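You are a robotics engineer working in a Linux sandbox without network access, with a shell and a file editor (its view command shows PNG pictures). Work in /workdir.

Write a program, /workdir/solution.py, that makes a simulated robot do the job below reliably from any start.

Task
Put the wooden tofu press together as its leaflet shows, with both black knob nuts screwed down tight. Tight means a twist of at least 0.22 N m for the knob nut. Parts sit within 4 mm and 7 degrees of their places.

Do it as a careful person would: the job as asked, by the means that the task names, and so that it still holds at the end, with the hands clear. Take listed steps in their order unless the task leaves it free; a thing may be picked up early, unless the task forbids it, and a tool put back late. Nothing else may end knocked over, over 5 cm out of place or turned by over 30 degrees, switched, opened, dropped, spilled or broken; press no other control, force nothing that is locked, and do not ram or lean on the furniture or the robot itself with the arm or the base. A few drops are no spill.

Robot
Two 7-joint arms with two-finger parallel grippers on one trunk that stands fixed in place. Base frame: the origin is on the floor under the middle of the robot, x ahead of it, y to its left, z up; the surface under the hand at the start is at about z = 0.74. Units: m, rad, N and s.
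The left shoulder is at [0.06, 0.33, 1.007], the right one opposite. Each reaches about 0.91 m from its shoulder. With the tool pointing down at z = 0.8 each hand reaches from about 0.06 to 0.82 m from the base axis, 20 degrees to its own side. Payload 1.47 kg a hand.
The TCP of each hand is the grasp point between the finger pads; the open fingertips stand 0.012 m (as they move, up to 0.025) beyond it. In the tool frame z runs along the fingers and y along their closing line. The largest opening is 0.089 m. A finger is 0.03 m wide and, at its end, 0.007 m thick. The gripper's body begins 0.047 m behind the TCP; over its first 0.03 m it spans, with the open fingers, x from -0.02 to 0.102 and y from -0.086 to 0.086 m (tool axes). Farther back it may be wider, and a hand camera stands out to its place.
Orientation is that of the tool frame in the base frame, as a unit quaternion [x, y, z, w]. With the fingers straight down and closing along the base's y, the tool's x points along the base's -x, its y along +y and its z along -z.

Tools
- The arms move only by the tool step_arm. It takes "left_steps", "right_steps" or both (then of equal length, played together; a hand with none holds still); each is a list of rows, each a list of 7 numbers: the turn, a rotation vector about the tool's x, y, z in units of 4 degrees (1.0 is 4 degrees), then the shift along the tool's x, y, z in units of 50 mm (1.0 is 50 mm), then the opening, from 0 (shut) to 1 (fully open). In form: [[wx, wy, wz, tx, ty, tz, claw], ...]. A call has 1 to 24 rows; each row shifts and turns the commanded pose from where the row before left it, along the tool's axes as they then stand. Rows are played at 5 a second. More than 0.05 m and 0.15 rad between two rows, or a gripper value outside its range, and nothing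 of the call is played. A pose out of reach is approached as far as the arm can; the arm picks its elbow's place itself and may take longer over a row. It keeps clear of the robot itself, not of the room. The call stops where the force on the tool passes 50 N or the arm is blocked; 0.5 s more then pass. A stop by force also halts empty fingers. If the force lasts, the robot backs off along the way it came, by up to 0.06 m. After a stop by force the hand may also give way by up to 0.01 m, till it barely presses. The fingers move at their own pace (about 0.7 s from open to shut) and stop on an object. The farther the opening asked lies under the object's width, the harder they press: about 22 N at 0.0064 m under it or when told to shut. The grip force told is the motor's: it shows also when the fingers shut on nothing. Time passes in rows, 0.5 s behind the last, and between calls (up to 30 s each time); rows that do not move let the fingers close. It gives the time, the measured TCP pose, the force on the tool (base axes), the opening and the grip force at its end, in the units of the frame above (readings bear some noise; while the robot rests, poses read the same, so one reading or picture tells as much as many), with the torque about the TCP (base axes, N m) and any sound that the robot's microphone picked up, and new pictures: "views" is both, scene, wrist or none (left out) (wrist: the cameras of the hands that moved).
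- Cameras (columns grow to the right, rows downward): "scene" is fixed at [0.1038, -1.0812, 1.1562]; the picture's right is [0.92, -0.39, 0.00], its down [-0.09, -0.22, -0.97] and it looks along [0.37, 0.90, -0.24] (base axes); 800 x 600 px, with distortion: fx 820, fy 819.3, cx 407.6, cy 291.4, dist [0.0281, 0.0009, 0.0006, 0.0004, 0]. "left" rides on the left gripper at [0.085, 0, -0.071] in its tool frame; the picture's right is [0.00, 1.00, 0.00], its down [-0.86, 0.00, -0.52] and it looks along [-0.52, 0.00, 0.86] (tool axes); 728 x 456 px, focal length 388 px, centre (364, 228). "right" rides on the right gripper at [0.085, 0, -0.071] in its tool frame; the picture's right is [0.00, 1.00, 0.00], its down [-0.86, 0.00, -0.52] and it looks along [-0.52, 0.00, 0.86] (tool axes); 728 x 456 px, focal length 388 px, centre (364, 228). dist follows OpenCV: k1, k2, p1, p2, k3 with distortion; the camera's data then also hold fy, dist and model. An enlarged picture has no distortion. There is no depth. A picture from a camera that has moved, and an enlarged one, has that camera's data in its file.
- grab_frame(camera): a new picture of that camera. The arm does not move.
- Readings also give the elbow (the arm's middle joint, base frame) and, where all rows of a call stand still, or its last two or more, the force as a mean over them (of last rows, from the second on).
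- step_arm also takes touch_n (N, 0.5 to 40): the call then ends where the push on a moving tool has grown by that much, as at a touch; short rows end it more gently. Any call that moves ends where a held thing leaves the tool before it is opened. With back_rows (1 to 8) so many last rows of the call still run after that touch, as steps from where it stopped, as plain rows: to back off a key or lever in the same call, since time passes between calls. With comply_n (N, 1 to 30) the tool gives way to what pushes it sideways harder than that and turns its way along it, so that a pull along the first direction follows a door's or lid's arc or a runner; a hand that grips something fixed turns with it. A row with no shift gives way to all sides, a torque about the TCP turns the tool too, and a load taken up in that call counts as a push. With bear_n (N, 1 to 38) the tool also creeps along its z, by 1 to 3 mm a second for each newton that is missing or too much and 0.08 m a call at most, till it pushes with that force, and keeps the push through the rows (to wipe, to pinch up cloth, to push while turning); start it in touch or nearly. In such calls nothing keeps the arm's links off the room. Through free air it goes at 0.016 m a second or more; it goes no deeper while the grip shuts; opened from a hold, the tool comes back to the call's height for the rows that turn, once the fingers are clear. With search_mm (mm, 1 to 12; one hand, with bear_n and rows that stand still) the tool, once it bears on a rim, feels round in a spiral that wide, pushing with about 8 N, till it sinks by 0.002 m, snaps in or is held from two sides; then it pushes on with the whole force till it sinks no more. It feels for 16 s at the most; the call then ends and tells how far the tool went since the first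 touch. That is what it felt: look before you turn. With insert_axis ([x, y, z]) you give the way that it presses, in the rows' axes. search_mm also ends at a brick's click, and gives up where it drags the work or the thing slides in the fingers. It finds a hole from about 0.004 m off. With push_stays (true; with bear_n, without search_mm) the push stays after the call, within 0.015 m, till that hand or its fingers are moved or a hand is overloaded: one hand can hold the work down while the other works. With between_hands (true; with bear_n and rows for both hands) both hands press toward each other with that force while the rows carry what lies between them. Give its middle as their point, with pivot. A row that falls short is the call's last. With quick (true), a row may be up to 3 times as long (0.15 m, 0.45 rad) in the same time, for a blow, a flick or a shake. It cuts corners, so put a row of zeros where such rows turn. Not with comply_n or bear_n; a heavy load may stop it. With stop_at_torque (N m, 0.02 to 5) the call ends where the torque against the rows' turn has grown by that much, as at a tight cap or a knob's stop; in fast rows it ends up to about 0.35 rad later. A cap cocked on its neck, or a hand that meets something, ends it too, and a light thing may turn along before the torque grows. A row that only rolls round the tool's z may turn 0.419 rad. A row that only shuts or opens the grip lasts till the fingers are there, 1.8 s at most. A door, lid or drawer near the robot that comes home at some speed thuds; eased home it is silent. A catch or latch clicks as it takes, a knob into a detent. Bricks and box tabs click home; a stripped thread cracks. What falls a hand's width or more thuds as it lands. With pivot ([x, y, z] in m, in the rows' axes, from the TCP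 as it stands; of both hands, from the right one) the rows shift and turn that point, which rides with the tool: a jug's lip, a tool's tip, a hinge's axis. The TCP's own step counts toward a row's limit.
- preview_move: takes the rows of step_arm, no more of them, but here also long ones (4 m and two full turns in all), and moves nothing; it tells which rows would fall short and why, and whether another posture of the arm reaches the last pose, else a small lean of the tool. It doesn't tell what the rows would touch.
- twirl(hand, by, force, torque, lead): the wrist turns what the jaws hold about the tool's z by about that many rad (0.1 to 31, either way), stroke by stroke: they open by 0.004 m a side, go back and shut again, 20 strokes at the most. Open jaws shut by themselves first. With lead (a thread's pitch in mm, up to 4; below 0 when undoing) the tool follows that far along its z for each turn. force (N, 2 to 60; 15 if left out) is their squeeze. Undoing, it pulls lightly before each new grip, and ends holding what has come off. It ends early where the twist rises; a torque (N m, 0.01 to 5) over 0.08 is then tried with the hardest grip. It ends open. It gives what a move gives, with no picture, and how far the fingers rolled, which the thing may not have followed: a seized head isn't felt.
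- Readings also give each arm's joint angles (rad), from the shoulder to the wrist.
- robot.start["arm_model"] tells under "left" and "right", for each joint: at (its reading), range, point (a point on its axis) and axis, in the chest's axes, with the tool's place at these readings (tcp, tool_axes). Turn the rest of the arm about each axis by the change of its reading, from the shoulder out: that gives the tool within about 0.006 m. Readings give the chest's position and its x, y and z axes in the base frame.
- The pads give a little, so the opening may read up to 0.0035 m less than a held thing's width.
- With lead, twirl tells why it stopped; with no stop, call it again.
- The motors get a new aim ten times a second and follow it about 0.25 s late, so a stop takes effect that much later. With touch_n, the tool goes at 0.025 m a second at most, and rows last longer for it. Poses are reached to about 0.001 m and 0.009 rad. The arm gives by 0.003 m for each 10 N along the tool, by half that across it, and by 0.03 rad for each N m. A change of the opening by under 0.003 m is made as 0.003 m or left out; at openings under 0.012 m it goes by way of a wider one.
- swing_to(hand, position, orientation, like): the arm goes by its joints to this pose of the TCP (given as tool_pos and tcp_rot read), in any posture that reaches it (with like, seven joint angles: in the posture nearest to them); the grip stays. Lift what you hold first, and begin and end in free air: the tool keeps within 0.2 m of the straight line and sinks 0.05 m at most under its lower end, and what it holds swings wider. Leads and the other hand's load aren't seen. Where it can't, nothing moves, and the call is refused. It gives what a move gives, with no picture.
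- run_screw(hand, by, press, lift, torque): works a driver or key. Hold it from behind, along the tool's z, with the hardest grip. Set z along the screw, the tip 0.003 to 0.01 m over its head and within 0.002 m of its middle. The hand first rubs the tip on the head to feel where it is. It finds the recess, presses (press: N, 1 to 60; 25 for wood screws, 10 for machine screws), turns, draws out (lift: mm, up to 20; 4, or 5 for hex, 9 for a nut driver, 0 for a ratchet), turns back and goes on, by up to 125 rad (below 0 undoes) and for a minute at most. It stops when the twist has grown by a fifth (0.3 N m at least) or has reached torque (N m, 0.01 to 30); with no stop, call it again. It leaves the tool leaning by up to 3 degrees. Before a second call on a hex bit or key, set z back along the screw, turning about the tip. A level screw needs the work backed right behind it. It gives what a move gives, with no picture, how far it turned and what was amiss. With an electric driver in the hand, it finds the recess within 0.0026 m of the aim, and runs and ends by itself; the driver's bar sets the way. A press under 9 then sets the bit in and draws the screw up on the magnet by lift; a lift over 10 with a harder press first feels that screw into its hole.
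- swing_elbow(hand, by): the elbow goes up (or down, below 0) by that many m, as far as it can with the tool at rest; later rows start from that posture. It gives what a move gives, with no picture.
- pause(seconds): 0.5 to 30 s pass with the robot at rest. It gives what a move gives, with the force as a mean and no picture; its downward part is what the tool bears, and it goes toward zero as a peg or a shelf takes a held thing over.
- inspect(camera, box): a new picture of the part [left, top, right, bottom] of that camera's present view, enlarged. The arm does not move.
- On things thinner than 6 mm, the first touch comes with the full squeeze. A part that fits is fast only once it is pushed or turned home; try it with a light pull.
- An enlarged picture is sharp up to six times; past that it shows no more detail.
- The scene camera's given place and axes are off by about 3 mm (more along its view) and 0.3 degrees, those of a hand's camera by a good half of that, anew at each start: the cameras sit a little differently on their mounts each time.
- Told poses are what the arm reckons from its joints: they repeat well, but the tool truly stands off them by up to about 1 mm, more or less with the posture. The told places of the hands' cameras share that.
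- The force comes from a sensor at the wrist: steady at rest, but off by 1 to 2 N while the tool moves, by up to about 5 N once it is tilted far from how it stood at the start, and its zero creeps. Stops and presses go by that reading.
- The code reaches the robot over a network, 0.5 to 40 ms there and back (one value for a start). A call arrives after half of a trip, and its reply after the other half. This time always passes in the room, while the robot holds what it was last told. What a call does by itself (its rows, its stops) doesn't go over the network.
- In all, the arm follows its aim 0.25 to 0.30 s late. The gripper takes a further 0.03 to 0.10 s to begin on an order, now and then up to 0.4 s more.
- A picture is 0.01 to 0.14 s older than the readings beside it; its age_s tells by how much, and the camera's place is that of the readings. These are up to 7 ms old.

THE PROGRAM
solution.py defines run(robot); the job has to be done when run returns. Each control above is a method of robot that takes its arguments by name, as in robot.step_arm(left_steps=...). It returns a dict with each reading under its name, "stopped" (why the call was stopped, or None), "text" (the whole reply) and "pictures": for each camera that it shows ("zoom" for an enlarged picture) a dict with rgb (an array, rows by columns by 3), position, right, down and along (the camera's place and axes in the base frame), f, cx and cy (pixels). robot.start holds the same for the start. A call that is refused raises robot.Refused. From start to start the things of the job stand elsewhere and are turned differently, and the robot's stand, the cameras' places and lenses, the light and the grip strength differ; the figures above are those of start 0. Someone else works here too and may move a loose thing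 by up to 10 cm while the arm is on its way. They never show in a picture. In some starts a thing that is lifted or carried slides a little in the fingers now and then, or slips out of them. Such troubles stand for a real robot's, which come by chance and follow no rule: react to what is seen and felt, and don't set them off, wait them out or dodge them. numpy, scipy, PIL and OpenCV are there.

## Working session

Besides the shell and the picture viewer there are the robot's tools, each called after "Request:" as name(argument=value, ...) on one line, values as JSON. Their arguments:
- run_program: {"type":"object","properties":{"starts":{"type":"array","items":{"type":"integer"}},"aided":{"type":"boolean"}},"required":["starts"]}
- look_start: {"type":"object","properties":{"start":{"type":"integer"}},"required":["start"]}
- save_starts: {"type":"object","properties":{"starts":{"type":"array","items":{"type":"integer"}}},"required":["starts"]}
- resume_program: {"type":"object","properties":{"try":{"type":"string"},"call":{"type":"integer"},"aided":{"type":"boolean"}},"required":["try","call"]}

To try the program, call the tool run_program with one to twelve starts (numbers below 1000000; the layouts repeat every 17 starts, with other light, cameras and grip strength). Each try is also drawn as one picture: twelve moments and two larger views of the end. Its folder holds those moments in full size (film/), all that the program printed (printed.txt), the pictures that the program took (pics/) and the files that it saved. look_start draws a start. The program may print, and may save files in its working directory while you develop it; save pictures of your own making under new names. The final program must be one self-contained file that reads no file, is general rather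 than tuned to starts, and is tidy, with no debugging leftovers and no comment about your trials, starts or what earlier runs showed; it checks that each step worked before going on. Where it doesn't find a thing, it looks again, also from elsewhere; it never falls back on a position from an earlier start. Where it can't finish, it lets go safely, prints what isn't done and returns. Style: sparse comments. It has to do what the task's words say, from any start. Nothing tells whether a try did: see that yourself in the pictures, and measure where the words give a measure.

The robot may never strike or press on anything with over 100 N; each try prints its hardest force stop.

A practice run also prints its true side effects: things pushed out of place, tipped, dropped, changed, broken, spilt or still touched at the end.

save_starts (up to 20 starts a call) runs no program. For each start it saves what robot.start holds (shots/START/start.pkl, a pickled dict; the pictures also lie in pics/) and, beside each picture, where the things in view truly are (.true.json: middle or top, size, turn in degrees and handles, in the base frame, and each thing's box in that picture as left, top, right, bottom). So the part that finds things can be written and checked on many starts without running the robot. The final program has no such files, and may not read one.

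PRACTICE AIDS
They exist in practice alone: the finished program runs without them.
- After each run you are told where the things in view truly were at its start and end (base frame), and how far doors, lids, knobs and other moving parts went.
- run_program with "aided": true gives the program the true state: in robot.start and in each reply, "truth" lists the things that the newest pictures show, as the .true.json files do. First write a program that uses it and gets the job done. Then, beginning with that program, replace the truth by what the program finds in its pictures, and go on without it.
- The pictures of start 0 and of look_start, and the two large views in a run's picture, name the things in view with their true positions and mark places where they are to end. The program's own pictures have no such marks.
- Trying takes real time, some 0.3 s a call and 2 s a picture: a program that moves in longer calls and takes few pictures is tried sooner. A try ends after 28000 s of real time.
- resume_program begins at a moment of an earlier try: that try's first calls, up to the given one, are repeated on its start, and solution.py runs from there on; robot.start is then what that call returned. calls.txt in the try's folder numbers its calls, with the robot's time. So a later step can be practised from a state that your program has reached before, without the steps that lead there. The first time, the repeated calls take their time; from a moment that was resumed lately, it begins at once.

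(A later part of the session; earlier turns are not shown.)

Request:
run_program(starts=[100,109,103])

```text
start 100: the program ran to its end; ended at 842 s after 499 calls; force stops 0; side effects: none; picture: runs/071_start100/film.png
truly, at the start (base frame, m): tofu press base middle [0.666, 0.112, 0.811], turned -81.0 degrees; ribbed drain board middle [0.479, 0.377, 0.749], turned 89.0 degrees; grooved side board middle [0.659, 0.368, 0.779], turned -98.0 degrees; end board middle [0.605, 0.325, 0.774], turned -98.0 degrees; grooved side board middle [0.706, 0.361, 0.779], turned -98.0 degrees; end board middle [0.618, 0.424, 0.774], turned -98.0 degrees; pressing lid middle [0.545, -0.145, 0.767], turned -24.0 degrees; round pressing block middle [0.775, -0.152, 0.753], turned 12.0 degrees; stop sleeve middle [0.662, -0.102, 0.79], turned 103.0 degrees; stop sleeve middle [0.677, -0.165, 0.79], turned 103.0 degrees; cross bar middle [0.467, 0.161, 0.749], turned -90.0 degrees; knob nut middle [0.477, -0.25, 0.749], turned 145.0 degrees; knob nut middle [0.539, 0.005, 0.749], turned -74.0 degrees; green drying rack middle [0.659, 0.368, 0.751], turned -98.0 degrees; baked mooncake middle [0.527, -0.345, 0.761], turned -100.0 degrees; silver divider middle [0.567, 0.635, 0.784], turned -90.0 degrees
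truly, at the end (base frame, m): tofu press base middle [0.666, 0.112, 0.811], turned -81.0 degrees; grooved side board middle [0.631, 0.106, 0.785], turned 99.0 degrees; end board middle [0.676, 0.047, 0.79], turned 9.0 degrees; grooved side board middle [0.702, 0.117, 0.785], turned -81.0 degrees; end board middle [0.657, 0.176, 0.79], turned -171.0 degrees; pressing lid middle [0.666, 0.112, 0.804], turned 99.0 degrees; round pressing block middle [0.666, 0.112, 0.831], turned 22.0 degrees; stop sleeve middle [0.65, 0.216, 0.804], turned 54.0 degrees; stop sleeve middle [0.682, 0.008, 0.804], turned 127.0 degrees; cross bar middle [0.666, 0.113, 0.854], turned -81.0 degrees; knob nut middle [0.682, 0.008, 0.879], turned -140.0 degrees; knob nut middle [0.65, 0.216, 0.879], turned -6.0 degrees; red gift box left front ear middle [0.451, -0.507, 0.741], turned to -0.0 degrees (shut 90.0, open 0.0); red gift box front wall middle [0.451, -0.62, 0.741], turned to 0.0 degrees (shut 90.0, open 0.0); silver divider middle [0.567, 0.635, 0.784], turned -90.0 degrees; silver divider middle [0.602, 0.635, 0.784], turned -90.0 degrees
truly, parts that move: red gift box left front ear turns from 90 (shut) to 0 (open) degrees: -0 at the start, -0 to -0 on the way, -0 at the end; red gift box front wall turns from 90 (shut) to 0 (open) degrees: 0 at the start, 0 to 0 on the way, 0 at the end; red gift box left inner wall turns from 90 (shut) to 0 (open) degrees: 0 at the start, 0 to 0 on the way, 0 at the end
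Not done: 2 knob nut to tighten

start 109: the program ran to its end; ended at 956 s after 529 calls; force stops 0; side effects: none; picture: runs/071_start109/film.png
truly, at the start (base frame, m): tofu press base middle [0.703, 0.058, 0.811], turned -113.0 degrees; ribbed drain board middle [0.512, 0.337, 0.749], turned -101.0 degrees; grooved side board middle [0.725, 0.309, 0.779], turned -87.0 degrees; end board middle [0.679, 0.256, 0.774], turned -87.0 degrees; grooved side board middle [0.773, 0.311, 0.779], turned -87.0 degrees; end board middle [0.675, 0.356, 0.774], turned -87.0 degrees; pressing lid middle [0.523, -0.17, 0.767], turned 65.0 degrees; round pressing block middle [0.886, -0.25, 0.753], turned 101.0 degrees; stop sleeve middle [0.732, -0.152, 0.79], turned 95.0 degrees; stop sleeve middle [0.738, -0.216, 0.79], turned 95.0 degrees; cross bar middle [0.547, 0.133, 0.749], turned 91.0 degrees; knob nut middle [0.611, -0.238, 0.749], turned 100.0 degrees; knob nut middle [0.77, -0.303, 0.749], turned 173.0 degrees; baked mooncake middle [0.577, -0.395, 0.761], turned -100.0 degrees; cooling board middle [0.622, -0.395, 0.745], turned -90.0 degrees; green tea mooncake middle [0.667, -0.395, 0.761], turned -75.0 degrees
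truly, at the end (base frame, m): tofu press base middle [0.704, 0.057, 0.811], turned -112.0 degrees; grooved side board middle [0.67, 0.071, 0.785], turned 68.0 degrees; end board middle [0.728, 0.118, 0.79], turned -22.0 degrees; grooved side board middle [0.737, 0.044, 0.785], turned -112.0 degrees; end board middle [0.679, -0.002, 0.79], turned 158.0 degrees; pressing lid middle [0.704, 0.057, 0.804], turned 68.0 degrees; round pressing block middle [0.704, 0.057, 0.831], turned 153.0 degrees; stop sleeve middle [0.744, 0.154, 0.804], turned 65.0 degrees; stop sleeve middle [0.664, -0.04, 0.804], turned 132.0 degrees; cross bar middle [0.703, 0.057, 0.854], turned 68.0 degrees; knob nut middle [0.744, 0.154, 0.879], turned 97.0 degrees; knob nut middle [0.664, -0.04, 0.879], turned 142.0 degrees; silver divider middle [0.617, 0.585, 0.784], turned -90.0 degrees; silver divider middle [0.652, 0.585, 0.784], turned -90.0 degrees; baked mooncake middle [0.577, -0.395, 0.761], turned -100.0 degrees; red gift box left inner wall middle [0.585, -0.49, 0.741], turned to 0.0 degrees (shut 90.0, open 0.0)
truly, parts that move: red gift box left inner wall turns from 90 (shut) to 0 (open) degrees: 0 at the start, 0 to 0 on the way, 0 at the end
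Not done: 2 knob nut to tighten

start 103: the program ran to its end; ended at 1037 s after 599 calls; force stops 0; side effects: none; picture: runs/071_start103/film.png
truly, at the start (base frame, m): tofu press base middle [0.639, -0.02, 0.811], turned -98.0 degrees; ribbed drain board middle [0.494, 0.194, 0.749], turned 8.0 degrees; grooved side board middle [0.696, 0.242, 0.779], turned -91.0 degrees; end board middle [0.648, 0.192, 0.774], turned -91.0 degrees; grooved side board middle [0.744, 0.241, 0.779], turned -91.0 degrees; end board middle [0.649, 0.292, 0.774], turned -91.0 degrees; pressing lid middle [0.567, -0.313, 0.767], turned 35.0 degrees; round pressing block middle [0.604, -0.215, 0.753], turned 154.0 degrees; stop sleeve middle [0.689, -0.211, 0.79], turned 90.0 degrees; stop sleeve middle [0.688, -0.275, 0.79], turned 90.0 degrees; cross bar middle [0.509, -0.094, 0.749], turned -93.0 degrees; knob nut middle [0.798, -0.282, 0.749], turned 123.0 degrees; knob nut middle [0.434, -0.019, 0.749], turned -68.0 degrees; baked mooncake middle [0.527, -0.445, 0.761], turned -100.0 degrees; green tea mooncake middle [0.617, -0.445, 0.761], turned -75.0 degrees; cooling board middle [0.572, -0.445, 0.745], turned -90.0 degrees
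truly, at the end (base frame, m): tofu press base middle [0.638, -0.02, 0.811], turned -98.0 degrees; grooved side board middle [0.602, -0.015, 0.785], turned 82.0 degrees; end board middle [0.629, -0.085, 0.79], turned -9.0 degrees; grooved side board middle [0.674, -0.026, 0.785], turned -99.0 degrees; end board middle [0.647, 0.043, 0.79], turned 171.0 degrees; pressing lid middle [0.638, -0.02, 0.804], turned 81.0 degrees; round pressing block middle [0.639, -0.02, 0.831], turned 25.0 degrees; stop sleeve middle [0.622, -0.124, 0.804], turned 112.0 degrees; stop sleeve middle [0.653, 0.084, 0.804], turned 126.0 degrees; cross bar middle [0.638, -0.02, 0.854], turned 81.0 degrees; knob nut middle [0.623, -0.124, 0.879], turned 22.0 degrees; knob nut middle [0.654, 0.084, 0.879], turned -54.0 degrees; silver divider middle [0.567, 0.535, 0.784], turned -90.0 degrees; red gift box left front ear middle [0.452, -0.607, 0.741], turned to -0.0 degrees (shut 90.0, open 0.0); silver divider middle [0.602, 0.535, 0.784], turned -90.0 degrees; baked mooncake middle [0.527, -0.445, 0.761], turned -100.0 degrees
truly, parts that move: red gift box left front ear turns from 90 (shut) to 0 (open) degrees: -0 at the start, -0 to -0 on the way, -0 at the end; red gift box left inner wall turns from 90 (shut) to 0 (open) degrees: 0 at the start, 0 to 0 on the way, 0 at the end
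Trouble: the right arm did not get through (None)
Trouble: the drain board slipped out of the fingers
Not done: 2 knob nut to tighten
```

```bash
cd /workdir && cp old/final_v9.py solution.py && wc -l solution.py && ls runs | tail -8 && sed -n 1,80p runs/071_start103/log.txt | cut -c1-220
```

```text
2198 solution.py
070_start107
070_start108
070_start109
070_start110
070_start99
071_start100
071_start103
071_start109

   elbow right 1.032 44.4
   FAIL right [ 523. -327. 1058.] goal [ 425. -235. 1061.] [134. 118.] [ 0.89  1.62 -2.43  1.86  1.51  2.36  3.06] reach 0.292 ['right hand out of reach, approached as far as the arm can: row 1 (row 1: joint 7 at its end
Trouble: the right arm did not get through (None)
   refined v14 knob nut 0.74 [ 0.51 -0.12  2.64] h 0.64 h 0.91
@127
PLAN drain board [494.13 193.08 749.  ] 0 left cost 2.9 tilt 0 lean 0 tip [22.  0. 11.]
   refined v15 drain board 0.9 [ 1.19 -0.52  0.06] gap 0.0513 F27.7
Trouble: the drain board slipped out of the fingers b 0.87 0.88 1874 h 0.48 h 0.95 b 0.85 0.83 705
   spots drain board (0.76, 496.0, 193.0, 747.0) (0.81, 495.0, 193.0, 749.0) (0.49, 512.0, 196.0, 749.0) (0.67, 479.0, 191.0, 749.0) (0.4, 493.0, 194.0, 760.0)
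   located v23 drain board 1.00 (array([495., 194., 749.]), array([-0., -0.,  1.]))
@196
PLAN drain board [494.96 193.56 749.  ] 0 left cost 2.9 tilt 0 lean 0 tip [22.  0. 11.]
   refined v24 drain board 0.91 [ 1.68 -0.45  0.16] gap 0.0508 F27.4 b 0.83 0.8 220 side 0.86 [-0.8 -2.4 -0.5]
   v25 0.90 0.90 0.90 0.90 [-0.3 -0.1 -1.4  0.2] b 0.84 0.81 221 m 13
   v26 0.90 0.90 0.90 0.90 [-0.3 -0.1 -1.4  0.2] b 0.94 0.93 187 m 0.49 mouth -0.0 down -1.0 b 0.94 0.88 321
   IN drai0 v27 0.95 n356 [ 0.1 -0.1 -1.4] [-0.4  0.2  0.1]
@235
PLAN side board [696.81 240.78 779.  ] 1 left cost 0.7 tilt 10 lean 0 tip [14.  0. 38.]
   refined v28 side board 0.97 [ 1.22  0.95 -0.72] gap 0.0119 F28.5 b 0.92 0.92 271 side 0.84 [ 1.1 -3.5 -2. ]
   v29 0.82 0.83 0.82 0.83 [-1.7  0.   0.   0.5] b 0.93 0.91 272 m 15
   v30 0.83 0.84 0.84 0.84 [-0.8 -0.2  0.2  0.6] b 0.91 0.88 235 m 1.4 mouth 8.0 down 0.9 b 0.93 0.86 326
   IN side1 v31 0.95 n131 [0.4 0.2 1.7] [-0.1 -0.2 -0.2]
@267
PLAN side board [745.3 240.1 779. ] 0 left cost 1.6 tilt 15 lean 0 tip [22.  0. 38.]
   refined v32 side board 0.96 [0.96 1.18 0.02] gap 0.0119 F28.1 b 0.86 0.87 131 side 0.82 [-0.9 -3.  -1.1]
   v33 0.85 0.85 0.62 0.85 [-0.2  0.1 -0.1  0. ] b 0.86 0.88 132 m 14
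   v34 0.85 0.85 0.84 0.85 [-0.3  0.1 -0.1  0. ] b 0.85 0.8 132 m 0.78 mouth 7.7 down 0.6 b 0.87 0.8 167
   IN side0 v35 0.92 n207 [ 0.3 -0.3  0.3] [-0.1 -0.1  0.2]
@300
PLAN end board [648.92 191.82 774.  ] 0 left cost 4.3 tilt 30 lean 0 tip [-6.  0. 34.]
   refined v36 end board 0.88 [-1.67  1.57  0.51] gap 0.01 F28.3 b 0.91 0.81 396 side 0.84 [ 0.8 -2.6 -1.3]
   v37 0.82 0.80 0.81 0.82 [ 1.3 -0.3 -1.2 -0.3] b 0.91 0.78 397 m 13
   v38 0.82 0.82 0.82 0.82 [ 1.3 -0.3 -1.2 -0.4] b 0.91 0.82 356 m 0.79 mouth 48.0 down 14.5 b 0.93 0.85 307
   IN end 0 v39 0.88 n167 [-0.5  0.6  1. ] [-0.2  0.1  0.2]
@329
PLAN end board [650.26 292.1  774.  ] 1 left cost 5.3 tilt 30 lean 0 tip [ 0.  0. 10.]
   refined v40 end board 0.94 [ 0.59 -2.32 -0.71] gap 0.01 F27.6 b 0.93 0.84 428 side 0.86 [ 0.9 -2.1 -1.5]
   v41 0.87 0.87 0.67 0.87 [-0.1 -0.2 -0.9  0.1] b 0.94 0.85 430 m 12
   v42 0.87 0.86 0.70 0.87 [-0.1 -0.2 -1.   0.2] b 0.94 0.84 338 m 0.99 mouth 48.8 down 15.0 b 0.93 0.84 338
   IN end 1 v43 0.94 n164 [-0.2  0.7  2.4] [-0.5 -0.1 -0.2]
@360
PLAN lid [ 567.94 -312.87  765.  ] 0 right cost 1.1 tilt 0 lean 0 tip [ 0.  0. 16.]
   refined v44 lid 0.8 [-0.02  0.02  0.02] gap 0.0481 F28.3 b 0.89 0.92 365 side 0.73 [1.  1.4 2. ]
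   v45 0.39 0.49 0.69 0.69 [-0.   0.  -5.3 -0. ] b 0.91 0.91 368 m 14
   v46 0.44 0.50 0.70 0.70 [ 0.1  0.1 -5.2 -0.1] b 0.92 0.92 372 m 0.79 mouth 33.8 down 4.5 b 0.88 0.89 357
   IN lid0 v47 0.88 n167 [ 0.4 -0.1  0.5] [1.6 0.1 0. ]
@396
PLAN pressing block [ 604.37 -215.39  753.  ] 0 right cost 1.8 tilt 0 lean 0 tip [0. 0. 8.]
   refined v48 pressing block 0.89 [0.37 0.26 0.  ] gap 0.0373 F27.8 b 0.92 0.94 80 side 0.74 [-1.1  0.2  1. ]
   v49 0.86 0.86 0.86 0.86 [-0.1  0.3 -1.3 -0.2] b 0.93 0.94 82 m 13
   v50 0.90 0.89 0.88 0.90 [-0.1  0.3 -1.3 -0.2] b 0.91 0.91 103 m 0.36 mouth 10.1 down -1.8 b 0.91 0.95 112
   IN pres0 v51 0.85 n145 [-0.2 -0.5 -0.1] [-0.   0.1 -0. ]
   IN side0 v51 1.00 n178 [-0.5 -1.6  0.3] [-3.7 -0.2 -0.1]
   IN end 1 v51 0.98 n113 [0.2 0.2 0.7] [-2.5  0.1 -0. ]
@427
PLAN sleeve [ 689.32 -211.68  790.5 ] 0 right cost 2.6 tilt 5 lean 0 tip [ 0.  0. 57.]
   refined v52 sleeve 0.94 [ 0.03 -0.29  0.  ] gap 0.0192 F28.3
   v53 0.89 0.89 0.90 0.90 [-0.  -0.4 -0.7 -0.1] b 0.93 0.93 344 m 13
   v54 0.88 0.90 0.88 0.90 [-0.  -0.5 -0.7 -0.1] b 0.91 0.93 298 m 0.39 mouth 116.9 down 0.4 b 0.91 0.93 207
   IN slee0 v55 0.93 n154 [-0.7  0.5  0.8] [ 0.1  0.1 -0. ]
@455
PLAN sleeve [ 688.87 -275.59  790.5 ] 1 right cost 3.5 tilt 15 lean 0 tip [ 0.  0. 24.]
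   refined v56 sleeve 0.87 [0.34 0.3  0.  ] gap 0.02 F28.2
   v57 0.83 0.82 0.82 0.83 [ 0.2  0.3 -0.5 -0.2] b 0.85 0.91 283 m 12
   v58 0.84 0.85 0.84 0.85 [ 0.2  0.3 -0.6 -0.2] b 0.89 0.95 293 m 1 mouth 116.1 down -0.6 b 0.92 0.92 251
   IN slee1 v59 0.90 n153 [-0.1  0.3 -0.3] [ 0.5  0.3 -0. ]
@485
PLAN cross bar [509.57 -94.03 749.  ] 0 right cost 2.1 tilt 0 lean 0 tip [-46.   0.   8.]
   refined v60 cross bar 0.94 [ 0.51 -0.2  -0.1 ] gap 0.03 F28.2 b 0.92 0.93 123 side 0.75 [-1.   0.3  0.7]
   v61 0.90 0.90 0.90 0.90 [-0.2  0.2 -0.6 -0.3] b 0.92 0.93 123 m 13
   v62 0.89 0.89 0.89 0.89 [-0.2  0.2 -0.5 -0.3] b 0.96 0.94 161 m 1.2 mouth 35.9 down 18.8 b 0.91 0.93 199
   IN cros0 v63 0.92 n205 [0.1 0.2 1.5] [ 0.2 -0.  -0.2]
@519
PLAN knob nut [435.57 -19.9  752.  ] 1 left cost 3.6 tilt 0 lean 0 tip [0. 0. 5.]
   refined v64 knob nut 0.81 [ 0.91  1.65 -1.68] gap 0.0327 F28.0
   v65 0.90 0.90 0.90 0.90 [-0.2  0.2 -0.2  0.8] b 0.85 0.91 92 m 14
   v66 0.88 0.88 0.87 0.88 [-0.2  0.2 -0.2  0.7] b 0.85 0.91 87 m 0.37 mouth 10.0 down -0.4 b 0.83 0.91 74
   IN knob1 v67 0.76 n206 [-0.1  0.2  0.7] [-0.3  0.4 -0.3]
@553
```

```bash
cd /workdir && cat src/f_plan.py
```

```text
# ---------------------------------------------------------------- planning grips and ways

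MAP = Grid(0.1, 1.1, -0.75, 0.8)
MARGINS = ((2, 2), (4, 3), (8, 4), (14, 5))  # mm sideways and downward
MARGIN_COSTS = np.array([np.inf, 5, 1.6, 0.5, 0])
CLUTTER_HEIGHT, HOVER, PLAY = 34 * MM, 10 * MM, 6 * MM
SIXTH, HANDY = np.pi / 3, np.array([0.55, 0.03, TABLE])
Grip = namedtuple('Grip', 'T width gap cost')
Plan = namedtuple('Plan', 'cost hand grip start lean way goal')


class Heights:
    """How high things stand on each place of the table, grown by each of the margins."""

    def __init__(self, shapes, clutter):
        self.top = np.full(MAP.size, TABLE, np.float32)
        for corners in sorted((apply(T, c) for shape, T in shapes for c in shape.corners), key=lambda c: c[:, 2].max()):
            MAP.fill(self.top, corners, corners[:, 2].max())
        self.grown = np.stack([cv2.dilate(self.top, cv2.getStructuringElement(cv2.MORPH_ELLIPSE, (wide + 1,) * 2))
                               + high * MM for wide, high in MARGINS], -1)
        self.clutter = TABLE + CLUTTER_HEIGHT * clutter

    def cost(self, points):
        """How tight the room is round the points; infinite where they would hit something."""
        cells = MAP.cells(points)
        clear = (points[..., 2, None] > self.grown[cells]).all(-2).sum(-1)
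        return MARGIN_COSTS[clear] + 4 * (points[..., 2] < self.clutter[cells]).any(-1)

    def air_under(self, points):
        """How far the points are from resting on something."""
        cells = MAP.cells(points)
        under = np.maximum(self.grown[(*cells, 1)] - MARGINS[1][1] * MM, self.clutter[cells])
        return max((points[:, 2] - under).min(), TABLE - points[:, 2].min())

    def touching(self, points):
        """The share of the points that something stands up against."""
        return (points[:, 2] < self.grown[(*MAP.cells(points), 0)]).mean()

    def room(self):
        """How far each place is from anything that stands on the table."""
        return ndimage.distance_transform_edt((self.top < TABLE + MM) & (self.clutter < TABLE + MM)) * MAP.step

    def lack(self, points, margin):
        """How far the points would have to rise to be clear."""
        cells = MAP.cells(points)
        return (np.maximum(self.grown[(*cells, margin)], self.clutter[cells] * (margin == -1)) - points[:, 2]).max()


@lru_cache(None)
def grips(kind):
    """Ways to take a part: the tool's pose in the part's axes, and how poor a hold that is."""
    pad = np.array(list(itertools.product(np.arange(-14, 15, 2), [0], np.arange(-33, 0, 2)))) * MM
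    ends = kind.middle + kind.half * np.array(list(itertools.product((-1, 1), repeat=3)))
    found = []
    for pinch, sign, entry, way in itertools.product(kind.pinches, (-1, 1), (X, Y, Z), (-1, 1)):
        if entry @ pinch or (sign < 0 and kind.folds > 1 and not pinch[2]):
            continue
        width, side = round(2 * kind.half @ pinch, 4), np.abs(np.cross(pinch, entry))
        face = kind.half * (1 - pinch) + pinch
        if kind.folds > 2:
            face[:2] = np.where(pinch[:2], 1, (2.5 if kind.round else 4.5) * MM)
        deepest, room = 2 * kind.half @ entry, face @ side
        depths = [d * MM for d in (7, 10, 13, 18, 24, 32) if d * MM < deepest + 2 * MM]
        shifts = [0] + [k * s * MM for s in (6, 14, 22, 32, 46, 60) for k in (1, -1) if s * MM < room + 4 * MM]
        sinks = [(tilt, depth, depth) for tilt in np.arange(-55, 56, 5) * DEG for depth in depths]
        if deepest < 20 * MM:  # only a corner of the pads finds room on a thin part
            sinks += [(tilt, deepest - spare - 15 * MM * abs(np.sin(tilt)), deepest - spare)
                      for tilt in np.arange(-55, 56, 5) * DEG for spare in (2.3 * MM, 4.3 * MM) if abs(tilt) > 0.1]
        for (tilt, depth, bite), shift in itertools.product(sinks, shifts):
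            ahead = way * entry * np.cos(tilt) + side * np.sin(tilt)
            R = np.stack([np.cross(sign * pinch, ahead), sign * pinch, ahead], 1)
            tip = way * entry * (depth - deepest / 2) + side * shift
            touched = (np.abs(tip + pad @ R.T) <= face).all(1)
            if touched.sum() < 8:
                continue
            patch = pad[touched]
            centre = patch.mean(0)
            T = pose(kind.middle + tip - finger_tip(width) * ahead, R)
            unseen = max(((ends - T[:3, 3]) @ R[:, 0]).max() - 0.078, 0)
            cost = (np.square(6 * MM / norm(patch - centre, axis=1).mean()) + np.square(centre[0] / (7 * MM))
                    + np.square((tip + R @ centre) @ side / (55 * MM)) + np.square(9 * MM / bite)
                    + min(unseen / (3 * MM), 6))
            found.append(Grip(T, width, min(width + 2 * PLAY, WIDEST), cost))
    return found


def leaned(T, lean):
    """The tool's pose leaned sideways about its fingertips."""
    return swung(T, apply(T, 0.02 * Z), unit(np.cross(T[:3, 1], Z)) * lean)


def way_up(T):
    """The steepest direction along the pads."""
    return unit(Z - T[..., 2, 1, None] * T[..., :3, 1])


def way_in(kind, grip, T, heights):
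    """A direction from which the open hand gets to pose T without meeting the part, or None."""
    shape, skin = hand_shape(grip.width, grip.gap), apply(inv(grip.T), kind.shape.skin)
    for way in (way_up(T), -T[:3, 2]):
        backs = np.outer(np.arange(0, 2 * LIFT, 5 * MM), way)
        if not any(shape.holds(skin - back @ T[:3, :3], 1.5 * MM) for back in backs):
            if heights.cost(apply(T, shape.skin) + backs[::2, None]).max() < np.inf:
                return way
    return None


def best_plan(kind, T, goals, rise, heights, hands, avoided, bound=np.inf):
    """The best grip that takes a part from pose T to one of the goals, coming down on that from so high."""
    if not goals:
        return None
    choices = grips(kind)
    G, own = np.array([g.T for g in choices]), np.array([g.cost for g in choices])
    starts = np.array([T @ twin for twin in kind.twins])
    goals, best = np.array(goals), Plan(bound, *[None] * 6)

    def strains(hand, poses, up):
        high = poses.copy()
        high[..., :3, 3] += up
        cost = np.maximum(hand.strain(poses), hand.strain(high)) + np.square(poses[..., 2, 1] / 0.4)
        for other, failed in avoided:
            near = norm(poses[..., :3, 3] - failed[:3, 3], axis=-1) < 0.04
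            cost += 3 * ((other is hand) & near & ((poses[..., :3, :3] * failed[:3, :3]).sum((-1, -2)) > 2.85))
        return cost

    def cheapest(costs, poses, skin, most):
        found, left = (most, None), np.flatnonzero(costs < most)
        for least, k in sorted(zip(costs[left] + heights.cost(spread(poses[left], skin[::23])), left)):
            if least >= found[0]:
                break
            found = min(found, (costs[k] + heights.cost(apply(poses[k], skin)), k), key=first)
        return found

    usable = np.flatnonzero(((starts[:, 2, :3] @ G[:, :3, 2].T).min(0) < -np.cos(STEEPEST))
                            & ((goals[:, 2, :3] @ G[:, :3, 2].T).min(0) < -np.cos(STEEPEST)))
    if not len(usable):
        return None
    taking, leaving = starts @ G[usable, None], goals @ G[usable, None]
    for hand in hands:
        leave = strains(hand, leaving, rise * Z)
        for lean, extra in ((0, 0), (4, 3), (-4, 3), (7, 5), (-7, 5), (10, 12), (-10, 12)):
            if extra >= best.cost:
                break
            tilt = Rotation.from_rotvec(unit(np.cross(taking[..., :3, 1], Z)).reshape(-1, 3) * lean * DEG)
            tilt = tilt.as_matrix().reshape(taking.shape[:2] + (3, 3))
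            poses = taking.copy()
            poses[..., :3, :3] = tilt @ taking[..., :3, :3]
            poses[..., :3, 3] += 0.02 * (taking[..., :3, 2] - poses[..., :3, 2])
            take = strains(hand, poses, LIFT * way_up(poses)) + extra
            least = own[usable] + take.min(1) + leave.min(1)
            for i in np.argsort(least):
                if least[i] >= best.cost:
                    break
                grip = choices[usable[i]]
                shape = hand_shape(grip.width, grip.gap)
                there, a = cheapest(take[i], poses[i], shape.skin, best.cost - grip.cost - leave[i].min())
                if a is None:
                    continue
                here, b = cheapest(leave[i], leaving[i], shape.skin, best.cost - grip.cost - there)
                way = None if b is None else way_in(kind, grip, poses[i, a], heights)
                if way is not None:
                    best = Plan(grip.cost + there + here, hand, grip, starts[a], lean * DEG, way, goals[b])
    return best if best.hand else None


def best_drag(thing, heights, bare, hands, useless):
    """Hand, pose and level shift for closed fingertips that draw a part by its top to where it has more room."""
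    skin, tips = apply(thing.T, thing.kind.shape.skin), hand_shape(0, 0).skin
    top = max(skin[np.argsort(norm((skin - thing.middle)[:, :2], axis=1))[:12]], key=lambda point: point[2])
    room, best = np.minimum(heights.room(), 0.03), (np.inf, None)
    for angle, length in itertools.product(range(0, 360, 20), (0.025, 0.05, 0.08)):
        by = turn(Z * angle * DEG) @ X * length
        cells = MAP.cells(skin + by)
        touching = [heights.touching(skin + s * by + 5 * MM * Z) for s in np.linspace(0, 1, 5)]
        if not bare[cells].all() or max(touching) > touching[0] + 0.01:
            continue
        crowded = 20 * norm((top + by - HANDY)[:2]) - 300 * (room[cells].mean() + room[cells].min())
        crowded += 10 * sum(max(unit(by) @ unit(way), 0) for way in useless)
        for hand, tilt, roll in itertools.product(hands, (0, 15, 30, 45), np.arange(-2, 2.1, 0.5)):
            R = hand.facing(top, 0, tilt * DEG, roll)[:3, :3]
            points = tips @ R.T
            T = pose(top - points[points[:, 2] < points[:, 2].min() + 1.5 * MM].mean(0), R)
            cost = crowded + max(hand.strain(T), hand.strain(shifted(T, by + LIFT * Z)))
            if cost < best[0]:
                cost += max(heights.cost(points + T[:3, 3] + s * by) for s in (0, 0.5, 1))
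                best = min(best, (cost, (hand, T, by)), key=first)
    return best[1]


def best_strokes(T, heights, hands):
    """Hand and grip for turning the nut at T, and the angles about its rod between which that hand can go."""
    angles, best = np.arange(24) * 15, (np.inf, None)
    for grip in grips(NUT):
        tip = apply(grip.T, finger_tip(grip.width) * Z)
        if grip.T[1, 1] < 0.9 or grip.T[2, 2] > -np.cos(41 * DEG) or abs(tip[0]) > MM or grip.cost > best[0]:
            continue
        poses = np.array([T @ about(Z, angle) @ grip.T for angle in angles])
        room = [heights.cost(apply(P, hand_shape(grip.width, grip.gap).skin)) for P in poses]
        for hand, sixths in itertools.product(hands, (1, 2, 3, 4)):
            costs = hand.strain(poses) + room
            worst = np.max([np.roll(costs, -k) for k in range(4 * sixths + 1)], 0) + grip.cost + 4 / sixths
            if worst.min() < best[0]:
                low = yaw_of(T) + angles[worst.argmin()] * DEG
                best = (worst.min(), (hand, grip, low, low + sixths * SIXTH))
    if best[1] is None:
        raise Trouble('neither hand can turn the knob nut')
    return best[1]


def best_way(hand, goal, opening, heights):
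    """Up, across and down to goal, as low as leaves room for the hand and its load."""
    skin = hand.skin(opening)
    low, best = max(hand.T[2, 3], goal[2, 3]), (np.inf, None)
    for inward in (0, 0.07, 0.15):
        height = low
        while height + inward / 2 < min(best[0], 1.25):
            across = hand.crossing(goal, height, inward)
            lack = max(heights.lack(apply(T, skin), -1) for T in across) + 12 * MM
            if lack > MM:
                height += max(min(lack, 0.04), 5 * MM)
                continue
            up, down = ([hand.within_reach(shifted(T, z * Z)) for z in np.arange(0.01, height - T[2, 3], 0.01)]
                        for T in (hand.T, goal))
            if all(heights.lack(apply(T, skin), 0) < 0 for T in down[2:]):
                close = any(heights.lack(apply(T, skin), 0) > 0 for T in up[2:])
                way = [up + across[:1], across[1:], down[::-1] + [goal]]
                best = min(best, (height + inward / 2 + 0.1 * close, way), key=first)
            break
    if best[1] is None:
        raise Trouble(f'no free way for the {hand.side} hand')
    return best[1]
```

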